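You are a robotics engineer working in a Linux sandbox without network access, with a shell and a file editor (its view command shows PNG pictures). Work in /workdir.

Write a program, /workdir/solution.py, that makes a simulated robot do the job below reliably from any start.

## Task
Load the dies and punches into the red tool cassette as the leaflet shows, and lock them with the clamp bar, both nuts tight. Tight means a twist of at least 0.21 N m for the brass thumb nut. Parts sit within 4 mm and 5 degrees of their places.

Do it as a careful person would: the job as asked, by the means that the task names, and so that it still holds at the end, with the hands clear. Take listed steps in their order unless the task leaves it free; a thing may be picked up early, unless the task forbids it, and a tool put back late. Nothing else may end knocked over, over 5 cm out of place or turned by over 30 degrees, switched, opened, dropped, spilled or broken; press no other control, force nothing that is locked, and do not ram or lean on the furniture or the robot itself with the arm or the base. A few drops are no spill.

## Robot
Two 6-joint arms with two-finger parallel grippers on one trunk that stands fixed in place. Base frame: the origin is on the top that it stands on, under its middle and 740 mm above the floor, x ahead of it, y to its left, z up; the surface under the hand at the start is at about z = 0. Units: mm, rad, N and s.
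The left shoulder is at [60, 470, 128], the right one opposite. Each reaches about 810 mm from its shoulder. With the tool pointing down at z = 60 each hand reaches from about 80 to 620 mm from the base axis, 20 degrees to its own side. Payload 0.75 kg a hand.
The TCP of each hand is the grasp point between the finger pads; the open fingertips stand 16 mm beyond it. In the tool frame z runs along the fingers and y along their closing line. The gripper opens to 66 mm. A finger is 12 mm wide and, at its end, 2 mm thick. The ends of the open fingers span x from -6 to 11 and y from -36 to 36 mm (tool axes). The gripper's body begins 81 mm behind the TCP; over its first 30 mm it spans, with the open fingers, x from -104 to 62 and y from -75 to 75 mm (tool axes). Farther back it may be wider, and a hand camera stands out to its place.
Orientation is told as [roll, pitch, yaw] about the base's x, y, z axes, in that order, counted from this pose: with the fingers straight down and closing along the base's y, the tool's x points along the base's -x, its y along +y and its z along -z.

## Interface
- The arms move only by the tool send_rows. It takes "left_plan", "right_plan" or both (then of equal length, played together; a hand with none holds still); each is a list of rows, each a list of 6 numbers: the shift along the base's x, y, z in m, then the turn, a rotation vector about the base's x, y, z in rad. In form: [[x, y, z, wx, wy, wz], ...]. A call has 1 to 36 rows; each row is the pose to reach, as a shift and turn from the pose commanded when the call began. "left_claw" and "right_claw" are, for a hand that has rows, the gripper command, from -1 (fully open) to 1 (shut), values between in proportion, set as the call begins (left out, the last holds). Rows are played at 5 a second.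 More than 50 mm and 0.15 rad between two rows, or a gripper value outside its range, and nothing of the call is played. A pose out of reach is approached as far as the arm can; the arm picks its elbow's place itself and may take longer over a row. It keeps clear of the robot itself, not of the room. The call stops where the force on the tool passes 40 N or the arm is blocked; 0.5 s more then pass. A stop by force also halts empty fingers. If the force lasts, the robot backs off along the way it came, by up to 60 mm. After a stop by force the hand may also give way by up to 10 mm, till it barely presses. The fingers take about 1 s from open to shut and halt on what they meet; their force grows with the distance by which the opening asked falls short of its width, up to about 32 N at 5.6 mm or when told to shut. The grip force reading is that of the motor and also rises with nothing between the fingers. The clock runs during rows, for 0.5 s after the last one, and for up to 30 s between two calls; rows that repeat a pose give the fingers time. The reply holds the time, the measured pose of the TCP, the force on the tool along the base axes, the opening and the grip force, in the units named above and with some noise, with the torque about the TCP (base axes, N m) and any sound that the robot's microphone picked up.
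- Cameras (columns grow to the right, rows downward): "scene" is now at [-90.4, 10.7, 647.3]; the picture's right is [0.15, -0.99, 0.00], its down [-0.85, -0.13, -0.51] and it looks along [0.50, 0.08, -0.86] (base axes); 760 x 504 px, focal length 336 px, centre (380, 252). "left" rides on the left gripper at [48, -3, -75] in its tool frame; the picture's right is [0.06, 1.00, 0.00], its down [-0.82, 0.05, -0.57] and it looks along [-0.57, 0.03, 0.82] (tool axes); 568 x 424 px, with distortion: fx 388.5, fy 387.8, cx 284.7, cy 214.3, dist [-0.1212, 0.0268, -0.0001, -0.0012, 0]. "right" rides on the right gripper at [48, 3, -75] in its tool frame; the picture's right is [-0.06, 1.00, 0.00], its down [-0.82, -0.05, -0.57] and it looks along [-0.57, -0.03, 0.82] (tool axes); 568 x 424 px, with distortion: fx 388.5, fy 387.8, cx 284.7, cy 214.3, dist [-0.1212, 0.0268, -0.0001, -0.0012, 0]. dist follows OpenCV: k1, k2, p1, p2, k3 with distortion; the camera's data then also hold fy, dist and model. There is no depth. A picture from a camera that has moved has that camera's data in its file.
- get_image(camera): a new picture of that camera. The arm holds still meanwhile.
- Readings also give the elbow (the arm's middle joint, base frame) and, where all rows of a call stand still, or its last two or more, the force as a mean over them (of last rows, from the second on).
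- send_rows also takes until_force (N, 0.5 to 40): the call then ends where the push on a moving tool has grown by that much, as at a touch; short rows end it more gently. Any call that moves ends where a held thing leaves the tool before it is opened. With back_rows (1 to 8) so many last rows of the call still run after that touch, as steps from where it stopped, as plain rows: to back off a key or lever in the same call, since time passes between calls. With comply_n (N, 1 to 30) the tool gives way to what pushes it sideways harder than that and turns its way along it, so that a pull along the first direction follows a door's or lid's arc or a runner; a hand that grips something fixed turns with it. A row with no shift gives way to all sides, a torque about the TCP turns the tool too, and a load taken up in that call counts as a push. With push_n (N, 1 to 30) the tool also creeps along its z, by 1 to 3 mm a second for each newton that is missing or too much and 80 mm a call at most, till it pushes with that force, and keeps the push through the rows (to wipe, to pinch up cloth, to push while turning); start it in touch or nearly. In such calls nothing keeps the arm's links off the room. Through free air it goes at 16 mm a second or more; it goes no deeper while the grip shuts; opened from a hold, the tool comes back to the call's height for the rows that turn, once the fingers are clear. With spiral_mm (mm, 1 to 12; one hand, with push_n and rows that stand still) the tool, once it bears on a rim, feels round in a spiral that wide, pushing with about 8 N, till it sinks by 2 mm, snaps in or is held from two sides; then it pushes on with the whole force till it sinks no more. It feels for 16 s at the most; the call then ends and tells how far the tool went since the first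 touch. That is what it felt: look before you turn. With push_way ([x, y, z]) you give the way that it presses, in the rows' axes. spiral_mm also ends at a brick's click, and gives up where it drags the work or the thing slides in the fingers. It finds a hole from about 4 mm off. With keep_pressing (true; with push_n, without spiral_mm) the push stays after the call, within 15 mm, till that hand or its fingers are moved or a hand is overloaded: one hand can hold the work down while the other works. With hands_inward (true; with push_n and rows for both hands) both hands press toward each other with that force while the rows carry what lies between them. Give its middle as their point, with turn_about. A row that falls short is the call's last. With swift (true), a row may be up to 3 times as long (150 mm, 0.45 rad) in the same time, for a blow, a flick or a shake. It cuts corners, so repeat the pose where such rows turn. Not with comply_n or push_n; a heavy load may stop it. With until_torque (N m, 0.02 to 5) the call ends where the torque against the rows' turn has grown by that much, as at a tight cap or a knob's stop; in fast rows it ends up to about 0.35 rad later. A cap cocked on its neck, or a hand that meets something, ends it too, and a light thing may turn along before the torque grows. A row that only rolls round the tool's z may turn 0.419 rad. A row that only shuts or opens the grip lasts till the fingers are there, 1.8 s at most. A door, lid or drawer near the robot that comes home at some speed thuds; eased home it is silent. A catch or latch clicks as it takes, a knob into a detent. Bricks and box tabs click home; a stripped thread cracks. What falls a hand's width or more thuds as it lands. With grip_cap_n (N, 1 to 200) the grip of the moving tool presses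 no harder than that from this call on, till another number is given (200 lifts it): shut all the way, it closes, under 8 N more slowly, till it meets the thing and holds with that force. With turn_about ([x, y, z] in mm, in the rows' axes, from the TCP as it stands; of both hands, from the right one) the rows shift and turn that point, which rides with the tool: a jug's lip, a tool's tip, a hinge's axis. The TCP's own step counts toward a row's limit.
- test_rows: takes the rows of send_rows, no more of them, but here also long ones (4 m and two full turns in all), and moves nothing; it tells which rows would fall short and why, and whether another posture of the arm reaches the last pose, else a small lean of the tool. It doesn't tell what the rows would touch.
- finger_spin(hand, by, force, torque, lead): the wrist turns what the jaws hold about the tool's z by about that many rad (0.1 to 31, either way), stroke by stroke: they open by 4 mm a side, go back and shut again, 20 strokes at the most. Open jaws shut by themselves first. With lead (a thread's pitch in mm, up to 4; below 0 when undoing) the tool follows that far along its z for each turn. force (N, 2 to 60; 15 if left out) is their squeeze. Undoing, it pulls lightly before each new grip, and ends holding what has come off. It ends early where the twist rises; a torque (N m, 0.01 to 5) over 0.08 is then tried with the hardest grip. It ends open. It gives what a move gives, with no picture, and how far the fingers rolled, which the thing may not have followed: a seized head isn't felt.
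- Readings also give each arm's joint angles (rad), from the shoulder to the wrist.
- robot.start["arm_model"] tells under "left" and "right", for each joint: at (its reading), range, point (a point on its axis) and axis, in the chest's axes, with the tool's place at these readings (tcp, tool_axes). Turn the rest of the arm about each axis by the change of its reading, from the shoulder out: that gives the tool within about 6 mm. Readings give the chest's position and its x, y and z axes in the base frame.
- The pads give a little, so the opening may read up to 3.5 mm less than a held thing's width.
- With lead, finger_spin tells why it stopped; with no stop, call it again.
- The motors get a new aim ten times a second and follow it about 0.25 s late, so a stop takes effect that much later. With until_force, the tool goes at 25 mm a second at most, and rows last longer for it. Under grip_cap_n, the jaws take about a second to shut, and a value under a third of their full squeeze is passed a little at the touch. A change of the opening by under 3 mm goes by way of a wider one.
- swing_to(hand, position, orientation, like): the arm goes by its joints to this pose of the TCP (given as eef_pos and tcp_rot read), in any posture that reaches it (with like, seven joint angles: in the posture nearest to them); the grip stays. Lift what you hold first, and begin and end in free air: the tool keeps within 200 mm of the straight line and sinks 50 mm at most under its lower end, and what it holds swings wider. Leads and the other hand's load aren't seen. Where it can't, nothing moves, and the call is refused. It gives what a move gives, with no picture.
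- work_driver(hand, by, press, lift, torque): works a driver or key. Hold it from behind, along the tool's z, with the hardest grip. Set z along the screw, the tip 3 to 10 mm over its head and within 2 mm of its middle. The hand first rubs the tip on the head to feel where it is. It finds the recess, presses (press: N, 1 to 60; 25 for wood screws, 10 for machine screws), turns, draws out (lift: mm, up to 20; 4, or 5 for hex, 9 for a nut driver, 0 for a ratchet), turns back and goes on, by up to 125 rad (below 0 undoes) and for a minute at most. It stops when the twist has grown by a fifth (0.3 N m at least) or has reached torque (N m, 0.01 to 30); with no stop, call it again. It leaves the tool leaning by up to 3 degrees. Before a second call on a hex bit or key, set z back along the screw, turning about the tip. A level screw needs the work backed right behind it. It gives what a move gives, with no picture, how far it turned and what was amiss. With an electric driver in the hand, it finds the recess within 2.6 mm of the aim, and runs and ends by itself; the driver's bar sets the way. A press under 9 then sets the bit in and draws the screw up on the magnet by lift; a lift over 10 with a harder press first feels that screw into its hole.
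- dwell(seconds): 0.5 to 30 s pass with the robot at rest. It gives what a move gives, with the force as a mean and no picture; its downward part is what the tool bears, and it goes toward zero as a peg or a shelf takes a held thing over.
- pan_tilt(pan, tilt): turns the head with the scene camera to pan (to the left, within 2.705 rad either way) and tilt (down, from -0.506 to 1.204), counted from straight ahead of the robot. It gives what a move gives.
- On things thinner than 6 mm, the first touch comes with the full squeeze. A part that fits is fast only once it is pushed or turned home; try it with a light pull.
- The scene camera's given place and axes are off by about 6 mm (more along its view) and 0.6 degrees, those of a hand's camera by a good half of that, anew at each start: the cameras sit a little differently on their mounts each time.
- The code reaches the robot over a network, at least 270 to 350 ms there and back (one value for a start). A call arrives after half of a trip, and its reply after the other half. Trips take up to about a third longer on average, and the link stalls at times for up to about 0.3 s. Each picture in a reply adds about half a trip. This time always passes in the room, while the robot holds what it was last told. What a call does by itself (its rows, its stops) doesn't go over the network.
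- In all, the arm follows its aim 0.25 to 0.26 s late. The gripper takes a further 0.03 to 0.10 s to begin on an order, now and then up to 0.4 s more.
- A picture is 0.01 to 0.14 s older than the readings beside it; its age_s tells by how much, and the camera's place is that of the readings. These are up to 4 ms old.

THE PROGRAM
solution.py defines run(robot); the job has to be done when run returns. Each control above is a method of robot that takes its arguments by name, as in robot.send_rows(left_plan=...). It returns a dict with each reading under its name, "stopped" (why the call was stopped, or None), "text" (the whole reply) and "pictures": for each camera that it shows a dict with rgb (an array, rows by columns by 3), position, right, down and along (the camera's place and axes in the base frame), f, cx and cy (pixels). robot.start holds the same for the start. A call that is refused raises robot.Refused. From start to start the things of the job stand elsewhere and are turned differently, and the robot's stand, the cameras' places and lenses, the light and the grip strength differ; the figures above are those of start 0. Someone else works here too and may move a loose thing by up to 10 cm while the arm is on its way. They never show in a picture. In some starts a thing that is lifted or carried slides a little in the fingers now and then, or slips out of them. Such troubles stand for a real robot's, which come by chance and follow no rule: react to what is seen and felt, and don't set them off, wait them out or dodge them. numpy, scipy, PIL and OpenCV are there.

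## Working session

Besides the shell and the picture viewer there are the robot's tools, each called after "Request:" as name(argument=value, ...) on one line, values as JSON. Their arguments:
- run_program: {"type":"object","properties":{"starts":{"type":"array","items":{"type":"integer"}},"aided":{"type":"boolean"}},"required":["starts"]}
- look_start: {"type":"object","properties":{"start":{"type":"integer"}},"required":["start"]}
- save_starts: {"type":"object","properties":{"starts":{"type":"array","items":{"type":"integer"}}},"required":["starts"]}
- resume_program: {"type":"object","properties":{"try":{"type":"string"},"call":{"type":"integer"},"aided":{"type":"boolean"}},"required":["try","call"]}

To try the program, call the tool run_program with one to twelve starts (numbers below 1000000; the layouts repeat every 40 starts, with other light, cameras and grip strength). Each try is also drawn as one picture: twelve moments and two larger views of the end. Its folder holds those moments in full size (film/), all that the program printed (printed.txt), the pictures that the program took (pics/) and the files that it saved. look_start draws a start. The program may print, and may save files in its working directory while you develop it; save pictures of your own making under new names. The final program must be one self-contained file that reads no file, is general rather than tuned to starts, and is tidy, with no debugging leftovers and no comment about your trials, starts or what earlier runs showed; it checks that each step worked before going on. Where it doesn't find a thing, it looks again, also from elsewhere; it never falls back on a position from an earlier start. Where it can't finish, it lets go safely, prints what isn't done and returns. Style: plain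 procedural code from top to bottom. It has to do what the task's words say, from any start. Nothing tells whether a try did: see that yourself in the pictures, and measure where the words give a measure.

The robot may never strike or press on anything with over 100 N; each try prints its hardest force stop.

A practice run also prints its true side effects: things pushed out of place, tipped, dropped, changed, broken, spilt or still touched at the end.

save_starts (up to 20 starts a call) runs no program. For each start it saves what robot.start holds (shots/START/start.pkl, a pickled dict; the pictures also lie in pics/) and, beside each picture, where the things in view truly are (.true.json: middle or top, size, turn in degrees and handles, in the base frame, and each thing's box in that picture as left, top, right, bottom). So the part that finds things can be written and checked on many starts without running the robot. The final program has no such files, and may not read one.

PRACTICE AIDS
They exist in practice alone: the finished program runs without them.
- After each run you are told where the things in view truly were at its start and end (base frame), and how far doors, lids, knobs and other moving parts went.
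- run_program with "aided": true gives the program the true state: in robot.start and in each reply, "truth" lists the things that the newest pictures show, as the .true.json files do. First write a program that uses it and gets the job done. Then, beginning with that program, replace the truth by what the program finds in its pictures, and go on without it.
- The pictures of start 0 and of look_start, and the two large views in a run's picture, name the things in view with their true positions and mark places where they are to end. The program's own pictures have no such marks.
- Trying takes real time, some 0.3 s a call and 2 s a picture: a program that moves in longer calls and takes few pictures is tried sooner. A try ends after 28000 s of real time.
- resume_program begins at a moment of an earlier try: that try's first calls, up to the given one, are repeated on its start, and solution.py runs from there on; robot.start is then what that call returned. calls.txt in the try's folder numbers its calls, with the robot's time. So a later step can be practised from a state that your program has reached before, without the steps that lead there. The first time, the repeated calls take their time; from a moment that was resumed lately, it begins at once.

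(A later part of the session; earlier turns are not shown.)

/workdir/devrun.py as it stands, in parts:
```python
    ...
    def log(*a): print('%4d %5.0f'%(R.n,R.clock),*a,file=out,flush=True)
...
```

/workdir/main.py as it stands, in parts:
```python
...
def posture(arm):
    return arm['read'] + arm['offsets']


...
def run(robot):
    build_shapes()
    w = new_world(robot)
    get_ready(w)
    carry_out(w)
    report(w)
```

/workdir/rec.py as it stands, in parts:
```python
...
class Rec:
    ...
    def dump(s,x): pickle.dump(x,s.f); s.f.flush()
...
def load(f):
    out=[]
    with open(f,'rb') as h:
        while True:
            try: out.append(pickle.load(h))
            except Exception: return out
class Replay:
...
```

```bash
cd /workdir
cut -c1-220 runs/025_start52/trace.txt | head -60
```

```text
  51   172   spot [420.1 157.7] 3 clamp bar    c=[402.5 152.7  46.6] tilt   0.2 yaw   97.3 score 475 seen 682 sh [0.7  0.   0.94] cpu 1
  56   192   spot [201. 222.] 3 yellow die   c=[208.  223.8  29.6] tilt   0.1 yaw   39.2 score 287 seen 493 sh [0.65 0.99 0.8 ] cpu 4
  61   210   spot [198. 315.] 3 green die    c=[201.  316.7  29.6] tilt   0.1 yaw  116.2 score 277 seen 568 sh [0.59 0.98 0.82] cpu 2
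  65   226   spot [111. 117.] 3 ear punch    c=[102.7 113.9  40.5] tilt   0.1 yaw -155.9 score 345 seen 608 sh [0.65 0.96 0.  ] cpu 2
  69   243   spot [216. 564.] 3 red die      c=[214.9 560.4  29.3] tilt   0.1 yaw   76.9 score 170 seen 392 sh [0.55 0.96 0.45] cpu 2
  74   263   spot [471. -42.] 3 orange punch c=[466.4 -43.4  39.6] tilt   0.1 yaw   86.7 score 295 seen 494 sh [0.65 0.96 0.87] cpu 2
  79   285   spot [ 447. -228.] 3 ear punch    c=[ 447.9 -231.1   40. ] tilt   0.3 yaw  -51.3 score 304 seen 559 sh [0.6  0.95 0.  ] cpu 2
  83   297   spot [ 141. -183.] 3 blue punch   c=[ 138.5 -180.2   39.9] tilt   0.1 yaw  145.1 score 230 seen 449 sh [0.63 0.97 0.97] cpu 2
  88   314   spot [ 132. -291.] 3 nut          c=[ 135.6 -295.8    8.2] tilt   0.1 yaw    6.2 score 97 seen 167 sh [0.67 0.   0.85] cpu 1
  92   331   spot [ 672. -357.] 3 None cpu 7
  99   365   spot [468. 180.] 3 nut          c=[470.2 177.9   8.5] tilt   0.2 yaw    3.7 score 124 seen 206 sh [0.65 0.   0.89] cpu 2
 103   380   spot [444. 186.] 3 nut          c=[470.3 178.    8.6] tilt   0.1 yaw    5.1 score 126 seen 203 sh [0.67 0.   0.89] cpu 2
 107   393   spot [444. 186.] 3 nut          c=[470.5 177.7   8.1] tilt   0.1 yaw    2.1 score 80 seen 180 sh [0.64 0.   0.82] cpu 2
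 111   407   spot [444. 186.] 3 nut          c=[470.3 178.1   8.5] tilt   0.1 yaw    2.2 score 122 seen 203 sh [0.65 0.   0.89] cpu 2
 115   419   spot [444. 186.] 3 nut          c=[470.1 178.1   8.6] tilt   0.1 yaw    1.0 score 121 seen 205 sh [0.64 0.   0.88] cpu 1
 119   432   spot [444. 186.] 3 nut          c=[470.2 178.    8.6] tilt   0.1 yaw    1.0 score 123 seen 204 sh [0.65 0.   0.89] cpu 2
 124   446   spot [444. 186.] 3 nut          c=[470.4 178.    8.5] tilt   0.1 yaw    4.5 score 124 seen 202 sh [0.66 0.   0.88] cpu 2
 129   460   spot [444. 186.] 3 nut          c=[470.2 178.    8.6] tilt   0.1 yaw    4.1 score 124 seen 206 sh [0.65 0.   0.88] cpu 2
 133   473   spot [444. 186.] 3 nut          c=[470.2 178.1   8.6] tilt   0.1 yaw    2.6 score 121 seen 206 sh [0.64 0.   0.89] cpu 2
 137   486   spot [444. 186.] 3 nut          c=[470.2 178.    8.5] tilt   0.1 yaw    3.0 score 122 seen 206 sh [0.64 0.   0.89] cpu 2
 142   501   spot [444. 186.] 3 nut          c=[470.3 178.1   8.5] tilt   0.1 yaw   -0.0 score 124 seen 203 sh [0.66 0.   0.89] cpu 2
 146   514   spot [444. 186.] 3 nut          c=[470.1 177.9   8.5] tilt   0.1 yaw    4.3 score 124 seen 204 sh [0.65 0.   0.89] cpu 2
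 150   527   spot [444. 186.] 3 nut          c=[470.1 178.1   8.6] tilt   0.1 yaw   -0.7 score 125 seen 202 sh [0.67 0.   0.89] cpu 2
 154   540   spot [444. 186.] 3 nut          c=[470.3 177.9   8.6] tilt   0.0 yaw    3.4 score 118 seen 201 sh [0.64 0.   0.88] cpu 2
 159   554   spot [444. 186.] 3 nut          c=[470.1 178.    8.6] tilt   0.1 yaw    4.9 score 125 seen 205 sh [0.66 0.   0.89] cpu 2
 163   567   spot [444. 186.] 3 nut          c=[470.2 178.    8.5] tilt   0.1 yaw    3.5 score 122 seen 206 sh [0.65 0.   0.89] cpu 2
 168   581   spot [444. 186.] 3 nut          c=[470.2 178.    8.3] tilt   0.1 yaw    1.2 score 84 seen 182 sh [0.65 0.   0.82] cpu 2
 172   594   spot [444. 186.] 3 nut          c=[470.2 178.    8.6] tilt   0.1 yaw    5.0 score 125 seen 205 sh [0.66 0.   0.89] cpu 2
 177   608   spot [444. 186.] 3 nut          c=[470.3 177.9   8.5] tilt   0.1 yaw    2.4 score 119 seen 204 sh [0.64 0.   0.88] cpu 2
 181   621   spot [444. 186.] 3 nut          c=[470.3 177.9   8.6] tilt   0.1 yaw    5.0 score 123 seen 205 sh [0.66 0.   0.88] cpu 2
 203   696 look_over: had 0 now 10 unknown [array([ 132., -291.]), array([ 672., -357.])]
 203   696 PLAN ear punch    c=[102.7 113.9  40.5] tilt   0.1 yaw -155.9 score left cost 2.5 theta 0 width 26.0 open 36.0 last True -> c=[325.5 187.2  50. ] tilt   0.0 yaw   90.1 cpu 1
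 206   705   fit pick ear punch    c=[102.9 113.4  40.2] tilt   0.3 yaw -156.1 score 125 seen 211 sh [0.71 0.98 0.  ] moved [ 0.01 -0.48 -0.24 -0.05  0.25 -0.2 ]
 210   713   feel True 2.0,-0.5,-0.5 0.2,-0.3,-0.8 -1.1,-0.8,0.1 3.0,1.1,-0.3
 217   731   in hand True open 26.0 slid [ 0.19  0.08 -0.16  0.03  0.35 -0.1 ] cpu 0
 220   737   feel True -0.5,-1.6,-0.1 -0.3,1.6,0.9 0.2,0.3,0.5
 222   740   lower from 25 False miss [-0.03 -0.86  3.02] rot [-0.42 -0.4  -0.03]
 224   742   in hand True open 26.0 slid [-0.26  0.06  3.22 -0.24 -0.43 -0.3 ] cpu 0
 226   746   feel True 0.3,-0.2,0.9 -0.1,0.5,0.6
 228   749   lower from 17 True miss [ 0.5  -0.25 -0.11] rot [-0.27  0.19 -0.01]
 232   755   fit set_down ear punch    c=[326.  187.1  49.9] tilt   0.2 yaw   90.1 score 130 seen 210 sh [0.73 1.   0.  ] moved [ 0.71 -0.09 -0.05 -0.01 -0.24 -0.02]
 232   755 PRINT Setback: the left arm finds no clear way
 232   755 RECOVER NoneType: None
 241   782   spot [ 132. -291.] 3 nut          c=[ 135.7 -296.1    8.3] tilt   0.1 yaw    2.6 score 107 seen 166 sh [0.72 0.   0.88] cpu 1
 246   806   spot [ 672. -357.] 3 None cpu 6
 251   829   askew blue die     c=[294.9 191.9  83.7] tilt  99.0 yaw   84.8 score 55 seen 463 sh [0.23 0.97 0.  ]
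 251   829   spot [325.97 181.04] 3 None cpu 39
 272   934   spot [ 348. -216.] 3 None cpu 14
 278   966   spot [ 348. -111.] 3 None cpu 13
 283   996   askew blue die     c=[ 281.7 -209.7   37.7] tilt  66.1 yaw   90.4 score 81 seen 686 sh [0.21 0.98 0.  ]
 283   996   spot [ 261. -219.] 3 None cpu 13
 288  1023 look_over: had 10 now 10 unknown [array([ 672., -357.])]
 288  1023 PLAN ear punch    c=[ 447.9 -231.1   40. ] tilt   0.3 yaw  -51.3 sc right cost 2.7 theta 15 width 26.0 open 36.0 last True -> c=[325.8  73.3  50. ] tilt   0.0 yaw  -89.9 cpu 0
 291  1029   fit pick ear punch    c=[ 447.7 -231.1   39.9] tilt   0.5 yaw  -51.2 score 104 seen 174 sh [0.7  0.99 0.  ] moved [ 0.2   0.36 -0.09  0.51 -0.55  0.12]
 295  1037   feel True -0.1,-0.5,-0.3 0.9,-0.9,-0.2 -0.5,0.8,0.3 -0.1,-1.1,-0.4
 300  1047   in hand True open 25.7 slid [-0.14 -0.02  0.42  0.37  0.16  0.06] cpu 1
 303  1054   feel True -0.3,1.3,-0.8 0.9,0.7,2.6 0.0,-0.2,-2.5
 304  1055   STOP stopped in row 4 (right hand): the force on the tool passed its limit at 40 N (the readings are from after the stop); the commanded pose is now the measured one follow glide [325.6   75.23  51.22]
 304  1055 PRINT Setback: stopped in row 4 (right hand): the force on the tool passed its limit at 40 N (the readings are from after the stop); the commanded pose is now the measured one
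 304  1055 RECOVER NoneType: None
```

```bash
cd /workdir; grep -v "STOP\|RECOVER\|PRINT" runs/025_start55/trace.txt | cut -c1-200 | sed -n '13,200p' | grep -v "look_over: had 11" | head -120; grep "STOP\|RECOVER\|PRINT" runs/025_start55/trace.txt | head -8 | cut -c1-250
```

```text
  99   351 PLAN ear punch    c=[ 395.6 -138.5   40.2] tilt   0.1 yaw   -5.0 sc right cost 2.7 theta 15 width 26.0 open 36.0 last True -> c=[322.1  88.9  50. ] tilt   0.0 yaw   90.2 cpu 1
 102   361   fit pick ear punch    c=[ 395.8 -138.6   40.3] tilt   0.2 yaw   -5.1 score 106 seen 158 sh [0.77 0.97 0.  ] moved [ 0.28 -0.12  0.12 -0.02 -0.17 -0.08]
 106   368   feel True 0.9,0.8,1.5 -0.5,0.4,0.3 0.7,0.4,0.0 -0.9,-0.3,0.4
 111   386   in hand True open 25.7 slid [-0.21  0.61 -0.27  0.07 -0.18  0.17] cpu 1
 114   392   feel True -0.6,2.0,-0.6 0.1,0.8,1.8 0.2,-1.9,-2.0
 158   500   in hand True open 25.7 slid [ 0.11  0.17  0.1  -0.19  0.27  0.08] cpu 0
 161   506   feel True 0.6,-0.9,-0.9 0.5,-0.4,-0.4 0.6,-0.1,-0.3
 162   507   lower from 25 True miss [ 0.48 -0.75  0.18] rot [-0.02 -0.25  0.2 ]
 166   513   fit set_down ear punch    c=[  60.3 -160.    40.3] tilt   0.1 yaw    0.3 score 109 seen 170 sh [0.79 0.9  0.  ] moved [ 0.28 -0.05  0.07 -0.03  0.07  0.27]
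 168   522 PLAN ear punch    c=[  60.3 -160.    40.3] tilt   0.1 yaw    0.3 sc right cost 2.9 theta 15 width 26.0 open 36.0 last True -> c=[322.1  88.9  50. ] tilt   0.0 yaw   90.2 cpu 1
 171   533   fit pick ear punch    c=[  60.1 -159.8   40.6] tilt   0.1 yaw    0.2 score 106 seen 161 sh [0.78 0.92 0.  ] moved [-0.22  0.25  0.25  0.08  0.   -0.04]
 175   541   feel True 0.8,-0.4,-0.2 0.0,0.3,-0.1 -0.8,-0.0,0.5 0.6,0.5,0.2
 180   561   in hand True open 25.5 slid [ 0.1  -0.03 -0.21 -0.31 -0.06  0.22] cpu 0
 183   567   feel True 1.3,0.6,0.6 -0.3,0.8,1.0 0.1,-0.7,0.8
 185   570   lower from 25 True miss [-0.13 -0.32  0.86] rot [-0.46  0.08  0.07]
 189   576   fit set_down ear punch    c=[321.9  88.5  50.1] tilt   0.2 yaw   90.2 score 117 seen 170 sh [0.8 1.  0. ] moved [-0.07 -0.37  0.13 -0.02 -0.21  0.06]
 191   584 PLAN ear punch    c=[ 172.4 -273.5   40.1] tilt   0.0 yaw   26.2 sc right cost 2.5 theta 0 width 26.0 open 36.0 last True -> c=[322.5 -25.   50. ] tilt   0.0 yaw  -89.8 cpu 0
 194   590   fit pick ear punch    c=[ 172.9 -273.4   40.4] tilt   0.1 yaw   25.9 score 139 seen 214 sh [0.81 0.82 0.  ] moved [ 0.63  0.06  0.27 -0.04 -0.11 -0.29]
 198   598   feel True 1.8,-1.0,1.0 -1.0,-0.2,-1.4 1.2,1.0,0.8 -1.1,-0.4,-0.2
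 206   614   in hand True open 25.8 slid [ 0.22 -0.72  0.04 -0.47  0.36 -0.1 ] cpu 1
 209   619   feel True 0.2,0.2,0.9 0.1,0.7,0.6 -0.2,0.3,-0.7
 211   622   lower from 25 True miss [-0.42  0.15  1.3 ] rot [ 0.56 -0.24 -0.11]
 215   628   fit set_down ear punch    c=[322.3 -25.1  50. ] tilt   0.1 yaw  -89.8 score 145 seen 197 sh [0.82 1.   0.  ] moved [-0.13 -0.08  0.08 -0.   -0.08 -0.02]
 217   635 PLAN orange punch c=[ 170.4 -149.9   40.2] tilt   0.1 yaw  122.6 sc right cost 2.7 theta 15 width 26.0 open 36.0 last True -> c=[322.3  45.6  50. ] tilt   0.0 yaw  -89.8 cpu 0
 220   643   fit pick orange punch c=[ 170.4 -150.    40.5] tilt   0.1 yaw  122.6 score 110 seen 166 sh [0.85 0.99 0.  ] moved [ 0.08 -0.17  0.28 -0.14 -0.16 -0.06]
 224   650   feel True -0.2,1.0,0.5 0.3,-0.1,0.4 0.1,-0.3,0.3 -0.6,0.3,-0.5
 229   665   in hand True open 25.9 slid [-0.07  0.19 -0.33 -0.18 -0.13 -0.1 ] cpu 0
 240   683   feel True -0.8,0.7,0.5 0.7,-1.8,-2.7 0.7,0.3,1.7 -1.1,-0.4,1.1 0.1,0.7,-0.6 0.2,0.7,0.3 -0.2,-1.1,-0.3
 242   686   lower from 95 True miss [ 0.21 -0.17  0.63] rot [-0.12  0.05  0.18]
 246   692   fit set_down orange punch c=[322.4  45.5  50.1] tilt   0.0 yaw  -89.7 score 92 seen 152 sh [0.78 1.   0.  ] moved [ 0.12 -0.1   0.2  -0.01 -0.04  0.13]
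 248   699 PLAN blue punch   c=[ 448.7 -267.6   40.4] tilt   0.1 yaw    5.5 sc right cost 2.6 theta 7 width 26.0 open 36.0 last True -> c=[322.4  14.4  50. ] tilt   0.0 yaw  -89.8 cpu 1
 251   706   fit pick blue punch   c=[ 448.8 -268.    40.4] tilt   0.2 yaw    5.3 score 90 seen 151 sh [0.83 0.7  0.  ] moved [-0.07 -0.48  0.01 -0.09  0.15 -0.26]
 255   714   feel True 2.8,-3.5,0.7 -1.7,3.0,0.1 0.4,-1.6,1.1 -0.2,1.6,-0.2
 262   729   in hand True open 25.5 slid [-0.26 -0.97 -0.49 -0.31 -0.26  0.14] cpu 0
 268   738   feel False 2.5,-0.6,-0.7 -0.5,0.9,2.0 0.0,-0.4,-1.9 -0.0,0.1,0.1 -1.8,-0.2,-2.1 3.1,-0.7,3.3
 268   738   lower from 95 False miss [ 3.07 -0.72 47.89] rot [-0.02 -0.3  -0.02]
 270   740   in hand True open 25.5 slid [-0.01 -0.09 -0.1   0.03 -0.12 -0.05] cpu 0
 277   752   feel True 0.1,0.8,-1.2 1.0,-1.0,-1.2 -1.7,-1.0,-1.3 1.9,1.0,1.1 -0.8,0.9,1.2 0.8,0.2,1.5 0.4,-0.4,-0.5
 279   755   lower from 62 True miss [-0.23 -1.12  0.69] rot [ 0.18  0.17 -0.14]
 283   760   fit set_down blue punch   c=[322.4  13.3  50. ] tilt   0.1 yaw  -90.3 score 83 seen 136 sh [0.78 1.   0.  ] moved [ 0.12 -1.06  0.08 -0.01 -0.1  -0.51]
 285   768 PLAN green die    c=[419.4 243.2  29.3] tilt   0.1 yaw  159.7 score left cost 2.5 theta 0 width 26.0 open 36.0 last True -> c=[258.4  82.8  39.1] tilt   0.0 yaw   90.2 cpu 1
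 288   775   fit pick green die    c=[419.7 243.6  29.8] tilt   0.1 yaw  159.6 score 110 seen 185 sh [0.72 0.99 0.  ] moved [ 0.3   0.32  0.42 -0.02 -0.03 -0.07]
 292   783   feel True 1.5,0.8,0.2 0.6,-0.8,0.9 -0.5,1.7,-1.5 -0.6,-0.8,0.4
 296   793   in hand True open 25.7 slid [-0.23 -0.54  0.65 -0.49  0.54  0.06] cpu 1
 299   799   feel True 2.5,1.4,-0.1 -0.3,-0.1,-1.3 0.4,-0.0,0.0
 301   802   lower from 25 True miss [-0.01 -0.5   0.52] rot [-0.54 -0.24 -0.16]
 305   808   fit set_down green die    c=[258.3  82.3  39.3] tilt   0.1 yaw   89.8 score 104 seen 177 sh [0.7 1.  0. ] moved [-0.16 -0.46  0.19 -0.06  0.11 -0.35]
 307   813 PLAN red die      c=[ 79.3 261.7  29.4] tilt   0.1 yaw  145.9 score left cost 2.5 theta 0 width 26.0 open 36.0 last True -> c=[258.4  52.8  39.1] tilt   0.0 yaw   90.2 cpu 1
 311   829   fit pick red die      c=[ 79.  261.8  29.7] tilt   0.3 yaw  145.9 score 67 seen 122 sh [0.7  0.91 0.  ] moved [-0.37  0.17  0.31  0.08  0.2  -0.07]
 315   836   feel True 0.6,0.1,-0.1 0.6,-0.1,-1.4 -0.7,0.4,-0.1 1.3,-0.4,1.9
 322   858   in hand True open 25.6 slid [ 0.08 -1.04  0.12 -0.8   0.31  0.16] cpu 0
 330   871   feel True 2.0,0.8,0.2 -2.3,-1.8,0.3 1.3,1.2,-0.7 -1.3,0.8,-0.9 0.7,0.5,-0.0 -1.2,-1.7,1.7 -0.2,0.5,0.0
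 332   874   lower from 70 True miss [ 0.07 -0.06  0.24] rot [-0.41 -0.06 -0.16]
 336   880   fit set_down red die      c=[258.4  52.9  39.2] tilt   0.1 yaw   90.3 score 76 seen 121 sh [0.74 1.   0.  ] moved [-0.1   0.19  0.14  0.13  0.02  0.11]
 338   887 PLAN blue die     c=[157.5  75.4  29.7] tilt   0.2 yaw  172.6 score left cost 2.5 theta 0 width 26.0 open 36.0 last True -> c=[258.6  18.5  39.1] tilt   0.0 yaw   90.2 cpu 1
 341   898   fit pick blue die     c=[157.2  75.4  29.9] tilt   0.3 yaw  172.6 score 126 seen 217 sh [0.71 1.   0.  ] moved [-0.3   0.04  0.18  0.07  0.12  0.04]
 345   906   feel True 0.7,0.8,0.3 -0.8,-1.4,0.8 0.7,0.8,0.9 -1.5,-0.4,-3.0
 353   927   in hand True open 25.7 slid [-0.08  0.25  0.24  0.42  0.13  0.15] cpu 1
 361   941   feel True 0.4,0.3,1.1 -1.0,-0.3,-1.0 1.2,-0.4,0.9 0.6,0.9,-0.2 -2.6,-1.2,0.1 1.2,0.1,2.0 -0.5,-0.6,-1.7
 363   944   lower from 70 True miss [-0.1  -0.71  0.83] rot [-0.39 -0.26 -0.07]
 367   950   fit set_down blue die     c=[258.7  18.2  39.4] tilt   0.2 yaw   90.0 score 125 seen 200 sh [0.73 1.   0.  ] moved [ 0.21 -0.34  0.28 -0.08 -0.18 -0.14]
 369   957 PLAN yellow die   c=[148.3 241.9  29.6] tilt   0.1 yaw   38.9 score left cost 2.5 theta 0 width 26.0 open 36.0 last True -> c=[258.7 -22.8  39.1] tilt   0.0 yaw  -89.8 cpu 1
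 372   966   fit pick yellow die   c=[148.3 241.8  30. ] tilt   0.2 yaw   38.7 score 102 seen 153 sh [0.78 1.   0.  ] moved [ 0.07 -0.08  0.4   0.04 -0.22 -0.18]
 376   974   feel True 0.6,-1.2,0.6 0.1,0.9,0.5 0.8,0.7,-0.4 0.2,-0.3,0.3
 380   985   in hand True open 25.6 slid [-0.26 -0.33  0.66 -0.05  0.15  0.11] cpu 0
 382   989   feel False 0.5,1.5,-2.5 -0.4,0.5,4.8
 382   989   lower from 70 False miss [-0.39  0.47 57.88] rot [-0.03  0.01  0.04]
 384   991   in hand True open 25.6 slid [-0.04 -0.03  0.06 -0.    0.08  0.06] cpu 0
 392  1004   feel True 0.5,0.7,0.2 -0.7,-0.9,0.4 -0.6,0.6,-0.2 -0.1,0.7,0.3 0.1,-0.2,-0.7 0.1,-0.1,1.5 -0.5,-0.2,-1.9
 394  1006   lower from 70 True miss [0.2  0.53 0.61] rot [-0.02 -0.1   0.26]
 398  1012   fit set_down yellow die   c=[258.8 -22.   39.3] tilt   0.1 yaw  -89.8 score 69 seen 125 sh [0.7 1.  0. ] moved [0.12 0.89 0.21 0.09 0.07 0.03]
 400  1018 PLAN clamp bar    c=[435.8  39.8  46.1] tilt   0.2 yaw   91.4 score left cost 2.7 theta 15 width 15.3 open 25.3 last True -> c=[290.4  31.8  77.5] tilt   0.0 yaw   90.2 cpu 1
 403  1025   fit pick clamp bar    c=[435.8  39.9  46.8] tilt   0.1 yaw   91.5 score 128 seen 145 sh [0.88 0.   0.98] moved [-0.09  0.06  0.62 -0.07  0.03  0.03]
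 407  1033   feel True 0.6,0.4,-0.1 0.5,-0.9,0.3 -1.0,-0.1,0.1 0.8,0.2,-0.7
 411  1041   in hand True open 15.6 slid [ 2.72  0.18 -1.24  0.21  0.11 -0.09] cpu 0
 412  1043   feel False 4.5,0.4,3.3
 412  1043   lower from 60 False miss [ 4.49  0.41 55.11] rot [-0.17 -0.4   0.14]
 413  1043   in hand True open 15.6 slid [-2.21 -0.29  1.56 -0.4  -0.06  0.02] cpu 1
 415  1047   feel False 1.1,1.4,-0.2 0.0,-2.4,5.9
 415  1047   lower from 60 False miss [ 0.05 -2.37 49.44] rot [-0.4  -0.31 -0.21]
 417  1049   in hand True open 15.6 slid [-0.45 -0.    0.33  0.03  0.12  0.  ] cpu 0
 424  1060   feel True -1.7,-3.0,2.8 1.5,1.1,1.1 -1.4,-1.3,-1.1 0.2,1.4,1.1 0.1,-0.7,-1.5 -0.6,-0.4,0.6 -0.3,-0.2,0.3
 426  1063   lower from 60 True miss [-0.46 -0.24  0.88] rot [-0.02 -0.21  0.18]
 430  1070   fit set_down clamp bar    c=[289.9  33.2  77.6] tilt   0.2 yaw   90.2 score 116 seen 134 sh [0.87 0.   0.96] moved [-0.35  1.41  0.09  0.02 -0.24  0.07]
 432  1077 PLAN nut          c=[102.6 153.5   8.5] tilt   0.1 yaw   -6.2 score left cost 2.8 theta 0 width 29.7 open 39.7 last True -> c=[290.  149.8  56. ] tilt   0.0 yaw   90.2 cpu 3
 435  1088   fit pick nut          c=[102.5 153.4   9.1] tilt   0.4 yaw   -4.4 score 40 seen 69 sh [0.62 0.   0.93] moved [-0.14 -0.21  0.56 -0.49  0.04  1.78]
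 439  1095   feel True 0.6,0.1,0.3 -1.2,-0.4,0.1 1.3,-0.6,-0.4 0.2,0.2,-0.2
 443  1105   in hand True open 28.7 slid [-0.13  0.29  0.2   0.17 -0.22 -0.32] cpu 0
 446  1110   feel True -1.5,-0.3,0.2 1.6,0.6,0.6 -0.2,-0.5,1.5
 447  1112   lower from 25 True miss [-0.04 -0.22  0.46] rot [-0.38  0.37  0.  ]
 451  1118   fit set_down nut          c=[290.3 150.   56.1] tilt   0.1 yaw   90.6 score 37 seen 68 sh [0.57 0.   0.95] moved [ 0.27  0.14  0.14 -0.   -0.1   0.46]
 456  1129   fit screw_down nut          c=[290.1 149.9  56.6] tilt   0.2 yaw   90.7 score 39 seen 69 sh [0.58 0.   0.97] moved [-0.17 -0.06  0.47  0.15 -0.02  0.01]
 459  1136   feel True -2.1,-0.8,-0.3
 465  1146   nut: z 67.8 spin 2.58 lag 15 twist 0.10 open 28.8 [('brass thumb ', [290.0, 148.0, 55.0], -112.0, 0)]
 468  1150   fit screw_down nut          c=[290.1 149.8  55.4] tilt   0.3 yaw   90.7 score 44 seen 67 sh [0.7  0.   0.91] moved [-0.05 -0.03 -1.15  0.17  0.1   0.08]
 471  1159   feel True -0.1,0.8,0.0
 476  1168   nut: z 66.3 spin 2.59 lag 9 twist -0.03 open 29.1 [('brass thumb ', [290.0, 148.0, 54.0], -49.0, 0)]
 479  1171   fit screw_down nut          c=[290.2 149.8  54.6] tilt   0.4 yaw   90.7 score 32 seen 67 sh [0.53 0.   0.88] moved [ 0.07 -0.05 -0.85  0.01  0.21  0.01]
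 482  1179   feel True -0.3,-0.2,0.7
 485  1186   nut: z 65.2 spin 2.59 lag 15 twist 0.06 open 28.6 [('brass thumb ', [290.0, 148.0, 53.0], 14.0, 0)]
 488  1189   fit screw_down nut          c=[290.1 150.   53.6] tilt   0.4 yaw   90.7 score 42 seen 67 sh [0.67 0.   0.88] moved [-0.1   0.16 -1.01 -0.09  0.07 -0.08]
 491  1198   feel True 1.2,1.0,0.2
 497  1208   nut: z 65.0 spin 2.58 lag 13 twist 0.11 open 28.6 [('brass thumb ', [290.0, 148.0, 52.0], 78.0, 0)]
 500  1212   fit screw_down nut          c=[290.1 149.8  52.6] tilt   0.5 yaw   90.7 score 39 seen 67 sh [0.63 0.   0.89] moved [-0.01 -0.15 -0.93 -0.1   0.21  0.01]
 503  1220   feel True 2.0,1.0,0.4
 509  1230   nut: z 65.1 spin 2.58 lag 14 twist 0.09 open 28.1 [('brass thumb ', [290.0, 148.0, 51.0], 142.0, 0)]
 512  1234   fit screw_down nut          c=[289.9 149.8  51.3] tilt   0.5 yaw   90.8 score 46 seen 67 sh [0.73 0.   0.87] moved [-0.21  0.02 -1.34  0.05 -0.02  0.08]
 515  1242   feel True 1.3,1.2,0.4
 521  1252   nut: z 65.6 spin 2.59 lag 11 twist 0.00 open 28.0 [('brass thumb ', [290.0, 148.0, 50.0], -157.0, 0)]
 524  1256   fit screw_down nut          c=[289.9 149.9  50.4] tilt   0.5 yaw   90.8 score 43 seen 68 sh [0.69 0.   0.87] moved [-0.04  0.12 -0.93  0.08 -0.04  0.08]
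 527  1264   feel True -1.2,0.2,-0.4
 533  1279   nut: z 64.4 spin 2.58 lag 14 twist 0.10 open 28.7 [('brass thumb ', [290.0, 148.0, 49.0], -95.0, 0)]
 536  1282   fit screw_down nut          c=[290.  149.8  49.7] tilt   0.6 yaw   90.9 score 33 seen 68 sh [0.55 0.   0.87] moved [ 0.09 -0.12 -0.62  0.08  0.02  0.03]
 539  1291   feel True -0.5,-1.0,-0.3
 545  1301   nut: z 65.6 spin -0.72 lag 0 twist -0.19 open 28.5 [('brass thumb ', [290.0, 148.0, 49.0], 160.0, 0)]
 550  1309   feel True -0.1,0.3,-0.9
 553  1313   nut: z 57.7 spin 0.47 lag 27 twist 0.43 open 28.9 [('brass thumb ', [290.0, 148.0, 49.0], 160.0, 0)]
 556  1316   fit screw_down nut          c=[290.  149.8  48.8] tilt   0.5 yaw   90.9 score 33 seen 67 sh [0.53 0.   0.91] moved [ 0.08 -0.03 -0.96  0.04 -0.06  0.03]
 559  1322   feel True -0.9,1.2,0.3
 568  1333   nut: z 61.4 spin 0.82 lag 47 twist 0.64 open 28.4 [('brass thumb ', [290.0, 148.0, 49.0], 158.0, 0)]
 115   394   STOP stopped in row 6 (right hand): the force on the tool passed its limit at 40 N (the readings are from after the stop); the commanded pose is now the measured one follow glide [321.84  78.66  54.1 ]
 115   394 PRINT Setback: stopped in row 6 (right hand): the force on the tool passed its limit at 40 N (the readings are from after the stop); the commanded pose is now the measured one
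 115   394 RECOVER NoneType: None
 116   397   STOP stopped in row 8 (right hand): the force on the tool passed its limit at 40 N (the readings are from after the stop); the commanded pose is now the measured one follow glide [324.14  72.58  67.71]
 116   397 PRINT Setback: stopped in row 8 (right hand): the force on the tool passed its limit at 40 N (the readings are from after the stop); the commanded pose is now the measured one
 116   397 RECOVER NoneType: None
 119   402   STOP stopped in row 4 (right hand): the force on the tool passed its limit at 40 N (the readings are from after the stop); the commanded pose is now the measured one follow travel [321.38  65.71  90.28]
 119   402 PRINT Setback: stopped in row 4 (right hand): the force on the tool passed its limit at 40 N (the readings are from after the stop); the commanded pose is now the measured one
```

```bash
cd /workdir; cat > showlog.py <<'EOF'
import sys,rec,numpy as np
np.set_printoptions(precision=2,suppress=True,linewidth=200)
L=rec.load('runs/%s/log.pk'%sys.argv[1]); h=sys.argv[2]; off=int(sys.argv[5]) if len(sys.argv)>5 else 0
for i in range(int(sys.argv[3]),int(sys.argv[4])+1):
    n,k,o=L[i-off]
    if h+'_eef_pos' not in o: print(i,n,o.get('refused','')); continue
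    p=k.get(h+'_plan'); 
    print(i,n[:5],'%.0f'%o['clock'],(len(p),(np.array(p[-1])*[1e3,1e3,1e3,1,1,1]).round(1).tolist()) if p else '',k.get(h+'_claw',''),np.array(o[h+'_eef_pos']),'F',np.array(o[h+'_wrist_force']),'T',np.array(o[h+'_ft_torque']),'q',np.array(o[h+'_joint angles'])[[0,1,3,4,5,6]],o[h+'_opening'],(o['stopped'] or '')[:16])
EOF
python3 showlog.py 025_start55 right 106 124; python3 showlog.py 025_start55 right 150 158;  python3 showlog.py 025_start55 right 179 185; python3 showlog.py 025_start52 right 299 310
```

```text
106 send_ 368 (4, [2.5, -0.5, -12.5, 0.0, -0.0, -0.0])  [ 385.9 -138.7   44.3] F [1.2 4.2 6.7] T [-0.32  0.28 -0.14] q [ 0.9   0.4   1.68 -0.32  0.94 -1.98] 36.1 
107 send_ 370 (1, [0.0, 0.0, 0.0, 0.0, 0.0, 0.0]) 1.0 [ 386.7 -139.    43.8] F [1.4 5.4 8. ] T [-0.43  0.2  -0.18] q [ 0.9   0.4   1.68 -0.31  0.94 -1.99] 25.7 
108 send_ 372 (7, [8.0, 4.5, 56.4, 0.0, -0.1, 0.0])  [ 390.8 -140.9   70.4] F [ -0.7  -1.3 -15.9] T [ 0.28 -0.28  0.12] q [ 0.89  0.36  1.65 -0.31  0.99 -2.02] 25.7 
109 send_ 379 (32, [-35.1, 106.8, 19.2, 0.7, 0.3, -2.5])  [359.6 -34.5 106.2] F [-11.7 -20.7 -10.4] T [ 0.3  -0.32  0.12] q [ 1.    0.5   1.27 -0.09  1.18  0.59] 25.7 
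110 send_ 386 (32, [-38.2, 110.4, -21.9, 0.3, 0.5, -1.9])  [321.6  74.7  80.7] F [-14.7 -29.4  -7.8] T [-0.41  0.08  0.09] q [1.09 0.81 0.81 0.1  1.29 2.65] 25.7 
111 get_image 
112 send_ 389 (4, [3.1, -5.5, -17.4, -0.0, -0.0, 0.0])  [322.3  74.1  67.4] F [2.5 4.9 1. ] T [-0.36  0.24 -0.01] q [1.09 0.81 0.85 0.1  1.24 2.64] 25.7 
113 send_ 390 (3, [3.8, -2.9, -6.9, -0.0, 0.0, -0.0])  [323.3  73.2  62.3] F [ 3.8 11.2  4.3] T [-0.47  0.2   0.04] q [1.09 0.82 0.85 0.1  1.24 2.64] 25.7 
114 send_ 392 (4, [-4.9, 1.8, -9.3, -0.0, -0.0, 0.0])  [323.1  71.   51.1] F [5.3 7.2 2.6] T [-0.33  0.43  0.05] q [1.09 0.83 0.88 0.09 1.22 2.64] 25.7 
115 send_ 394 (6, [-0.8, 9.7, 6.6, 0.0, 0.0, -0.0])  [322.7  76.8  52.2] F [-2.5 -4.8 -2.7] T [ 0.3  -0.27 -0.05] q [1.09 0.85 0.83 0.09 1.24 2.64] 25.7 stopped in row 6
116 send_ 397 (8, [3.3, -5.2, 90.5, 0.1, -0.0, -0.0])  [325.2  70.6  65.8] F [5.7 9.9 0.9] T [-0.43  0.25  0.04] q [1.09 0.85 0.78 0.09 1.32 2.65] 25.7 stopped in row 8
117 send_ 399 (7, [3.5, -5.9, 90.1, 0.1, -0.0, -0.0])  [325.7  68.4  90.7] F [ 14.9  29.4 -19. ] T [ 0.36 -0.23  0.  ] q [1.08 0.85 0.71 0.1  1.4  2.65] 25.7 
118 swing 400   [326.1  68.4  91.6] F [-6.2 -9.6 -3.7] T [ 0.3  -0.27 -0.05] q [1.08 0.85 0.71 0.1  1.41 2.65] 25.7 stopped (right h
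119 send_ 402 (30, [212.3, -275.6, -9.8, 0.1, -0.1, -0.5])  [322.7  63.6  88.3] F [-15.3 -27.6  -8.9] T [-0.41  0.03 -0.01] q [1.08 0.84 0.72 0.11 1.42 2.66] 25.7 stopped in row 4
120 send_ 404 (7, [2.1, -6.4, 89.5, 0.1, -0.0, -0.0])  [328.   62.  148.2] F [ -2.5  -1.9 -14.6] T [ 0.29 -0.31 -0.07] q [1.06 0.81 0.59 0.12 1.53 2.66] 25.7 
121 swing 405   [328.5  61.8 137.6] F [3.1 4.7 1.3] T [ 0.07 -0.02  0.  ] q [1.06 0.83 0.59 0.12 1.53 2.66] 25.7 
122 send_ 407 (36, [119.7, -132.0, 30.4, -0.3, -0.6, 2.3])  [325.5  53.7 121.6] F [-12.  -21.  -10.7] T [-0.39  0.3   0.05] q [1.06 0.82 0.65 0.12 1.53 2.66] 25.7 stopped in row 3
123 send_ 410 (8, [2.4, -6.2, 61.5, 0.1, -0.0, -0.0])  [328.7  52.5 190.3] F [-14.6 -23.3 -14.5] T [ 0.29 -0.32 -0.12] q [1.05 0.85 0.37 0.14 1.72 2.68] 25.7 
124 swing 411   [328.8  52.3 175.1] F [-11.1 -19.2 -11.3] T [ 0.37 -0.14 -0.02] q [1.05 0.88 0.36 0.14 1.73 2.68] 25.7 
150 send_ 475 (36, [-147.7, -142.5, 176.8, 0.2, -0.1, 2.2])  [289.9   5.9  74.8] F [-16.3 -28.9  -8.4] T [-0.48  0.04  0.  ] q [1.06 0.88 0.71 0.17 1.76 2.71] 25.7 stopped in row 4
151 swing 476   [290.2   6.1  70.3] F [4.9 8.1 8. ] T [-0.08  0.06  0.01] q [1.06 0.89 0.7  0.17 1.76 2.71] 25.7 
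152 send_ 479 (36, [-145.0, -140.0, 174.2, 0.2, -0.1, 2.2])  [287.4   1.3  76.3] F [-16.6 -28.4 -10.9] T [-0.02  0.01  0.  ] q [1.06 0.86 0.74 0.17 1.76 2.71] 25.7 stopped in row 4
153 swing 480   [287.7   1.3  70.4] F [0.5 2.4 3.4] T [ 0.42 -0.29 -0.06] q [1.06 0.87 0.74 0.17 1.76 2.71] 25.7 
154 send_ 482 (36, [-146.5, -137.6, 170.7, 0.2, -0.1, 2.3])  [282.9  -6.7  80.4] F [-16.6 -27.5 -10.2] T [ 0.06 -0.14 -0.01] q [1.06 0.82 0.8  0.16 1.75 2.71] 25.7 stopped in row 3
155 swing 483   [282.8  -7.6  71.7] F [3.5 6.7 1.2] T [-0.16  0.16 -0.01] q [1.06 0.84 0.81 0.16 1.75 2.71] 25.7 
156 send_ 493 (36, [-142.5, -132.6, 164.9, 0.2, -0.0, 2.3])  [ 141.2 -135.7  230.7] F [ 3.2 17.6  2.5] T [-0.37  0.09 -0.11] q [ 1.41 -0.04  1.61 -0.14  1.59  0.75] 25.7 
157 send_ 500 (35, [-84.9, -13.4, -169.1, -0.5, -0.1, 2.4])  [  54.  -153.7   74.5] F [0.  2.9 2.2] T [-0.39 -0.13 -0.08] q [ 1.78  0.02  2.12 -0.36  1.07 -1.19] 25.7 
158 get_image 
179 send_ 561 (35, [169.4, 191.9, -143.9, 0.3, 0.4, -2.0])  [322.7  74.8  79.8] F [-16.3 -28.1  -7.5] T [-0.52  0.11 -0.01] q [1.09 0.82 0.81 0.1  1.29 2.65] 25.5 
180 get_image 
181 send_ 564 (4, [-0.6, -3.9, -16.8, -0.0, -0.0, 0.0])  [324.   73.4  68.4] F [3.8 8.2 2.2] T [-0.42  0.3  -0.01] q [1.09 0.82 0.84 0.09 1.25 2.64] 25.5 
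182 send_ 565 (3, [-2.1, 0.4, -8.1, -0.0, 0.0, -0.0])  [322.7  73.7  61.2] F [0.1 3.3 2.5] T [-0.51  0.12  0.03] q [1.09 0.83 0.85 0.09 1.24 2.64] 25.5 
183 send_ 567 (3, [1.6, -1.1, -8.5, -0.0, -0.0, 0.0])  [323.   72.5  53.6] F [3.3 4.9 3.2] T [-0.43  0.31  0.06] q [1.09 0.83 0.86 0.09 1.23 2.64] 25.5 
184 send_ 569 (5, [-4.1, 10.4, 3.7, 0.0, 0.0, 0.0])  [323.   77.3  51.3] F [-16.5 -35.8  -5.9] T [ 0.31 -0.18  0.  ] q [1.1  0.86 0.81 0.09 1.25 2.65] 25.5 
185 send_ 570 (3, [1.2, -0.6, 20.6, 0.0, -0.0, 0.0])  [322.9  77.1  51.2] F [13.4 23.7 -0.5] T [-0.75  0.14  0.07] q [1.1  0.86 0.82 0.09 1.25 2.65] 25.5 
299 send_ 1047 (25, [-123.5, 305.0, 0.5, -0.0, 0.1, -0.7])  [322.7  73.7  85.5] F [-14.  -27.3  -6.8] T [-0.5   0.15  0.04] q [1.07 0.83 0.76 0.16 1.34 2.61] 25.7 
300 get_image 
301 send_ 1050 (5, [2.3, -4.6, -20.4, -0.0, -0.0, 0.0])  [324.5  72.8  69.1] F [2.2 3.9 1.7] T [-0.35  0.4   0.07] q [1.07 0.85 0.78 0.15 1.32 2.6 ] 25.7 
302 send_ 1052 (3, [2.4, -0.1, 21.5, 0.0, -0.0, -0.0])  [325.5  72.3  65. ] F [ 5.4  9.9 -8.4] T [0.12 0.08 0.  ] q [1.07 0.85 0.79 0.14 1.31 2.61] 25.7 
303 send_ 1054 (4, [-3.0, 0.2, -24.8, -0.0, 0.0, 0.0])  [324.7  71.4  52.3] F [ 8.4 15.3 -2.2] T [-0.18 -0.08  0.  ] q [1.07 0.85 0.84 0.15 1.26 2.6 ] 25.7 
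304 send_ 1055 (5, [5.5, -8.0, 16.6, 0.0, -0.0, -0.0])  [324.5  67.9  52.2] F [ 4.1  6.6 -0.5] T [-0.28  0.28  0.12] q [1.07 0.84 0.86 0.15 1.25 2.6 ] 25.7 stopped in row 4
305 send_ 1059 (14, [2.5, 1.3, 112.7, 0.0, -0.0, -0.0])  [327.5  70.8 164.8] F [-16.8 -29.5 -13.9] T [ 0.38 -0.11 -0.02] q [1.06 0.86 0.45 0.15 1.59 2.65] 25.7 
306 swing 1060   [327.   70.  152.3] F [1.8 1.9 1.1] T [-0.12  0.19  0.  ] q [1.06 0.87 0.47 0.15 1.59 2.65] 25.7 
307 send_ 1062 (12, [-191.9, 11.4, -53.9, 0.1, -0.0, 0.5])  [301.5  80.6 143.7] F [-15.4 -30.3 -12.9] T [0.36 0.03 0.01] q [1.1  0.85 0.53 0.16 1.55 2.61] 25.7 stopped in row 4
308 swing 1063   [301.8  79.2 130.4] F [ -8.8 -17.   -6.6] T [ 0.38 -0.13 -0.01] q [1.1  0.87 0.55 0.16 1.55 2.61] 25.7 
309 send_ 1064 (11, [-165.9, 1.6, -32.8, 0.1, -0.0, 0.5])  [291.9  80.3 113.6] F [-14.  -29.4 -12.7] T [ 0.42 -0.02 -0.05] q [1.11 0.87 0.6  0.17 1.52 2.59] 25.7 stopped in row 3
310 swing 1065   [291.9  79.5 103. ] F [0.  0.5 0.4] T [ 0.31 -0.1  -0.08] q [1.12 0.88 0.6  0.17 1.52 2.59] 25.7 
```

```bash
cd /workdir; cp main.py old/main_025.py; cat > replay_follow.py <<'EOF'
import sys,pickle,numpy as np,main,rec
from main import *
name=sys.argv[1]; L=rec.load('runs/%s/log.pk'%name)[:int(sys.argv[2])]; R=rec.Replay(L); D=[]; keep=main.follow
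main.print=lambda *a:None
def follow(arm,path,learn=True):
    d=dict(n=R.n+1,arm=arm['name'],q0=posture(arm),sent0=arm['sent'],way0=arm['way'].copy(),extra=arm['extra'].copy(),path=np.array(path),learn=learn,mass=arm['held']['mass'] if arm['held'] else 0,kind=arm['held'] and arm['held']['kind'],base=arm['base'],offsets=arm['offsets'].copy(),who=[sys._getframe(i).f_code.co_name for i in (1,2,3)])
    r=keep(arm,path,learn); d.update(q1=posture(arm),sent1=arm['sent'],way1=arm['way'].copy(),F=np.r_[r[arm['name']+'_wrist_force'],r[arm['name']+'_ft_torque']]); D.append(d); return r
main.follow=follow
try: main.run(R)
except R.End as e: print(name,e,R.n)
pickle.dump(D,open('/tmp/follow_%s.pk'%name,'wb')); print(name,len(D),R.n,len(L))
EOF
(python3 replay_follow.py 025_start55 9999; python3 replay_follow.py 025_start52 304) & (python3 replay_follow.py 025_start45 9999;  python3 replay_follow.py 025_start59 640); wait
```

```text
025_start55 417 716 717
025_start45 490 790 791
025_start59 end of log 640
025_start59 389 640 640
025_start52 end of log 304
025_start52 151 304 304
```

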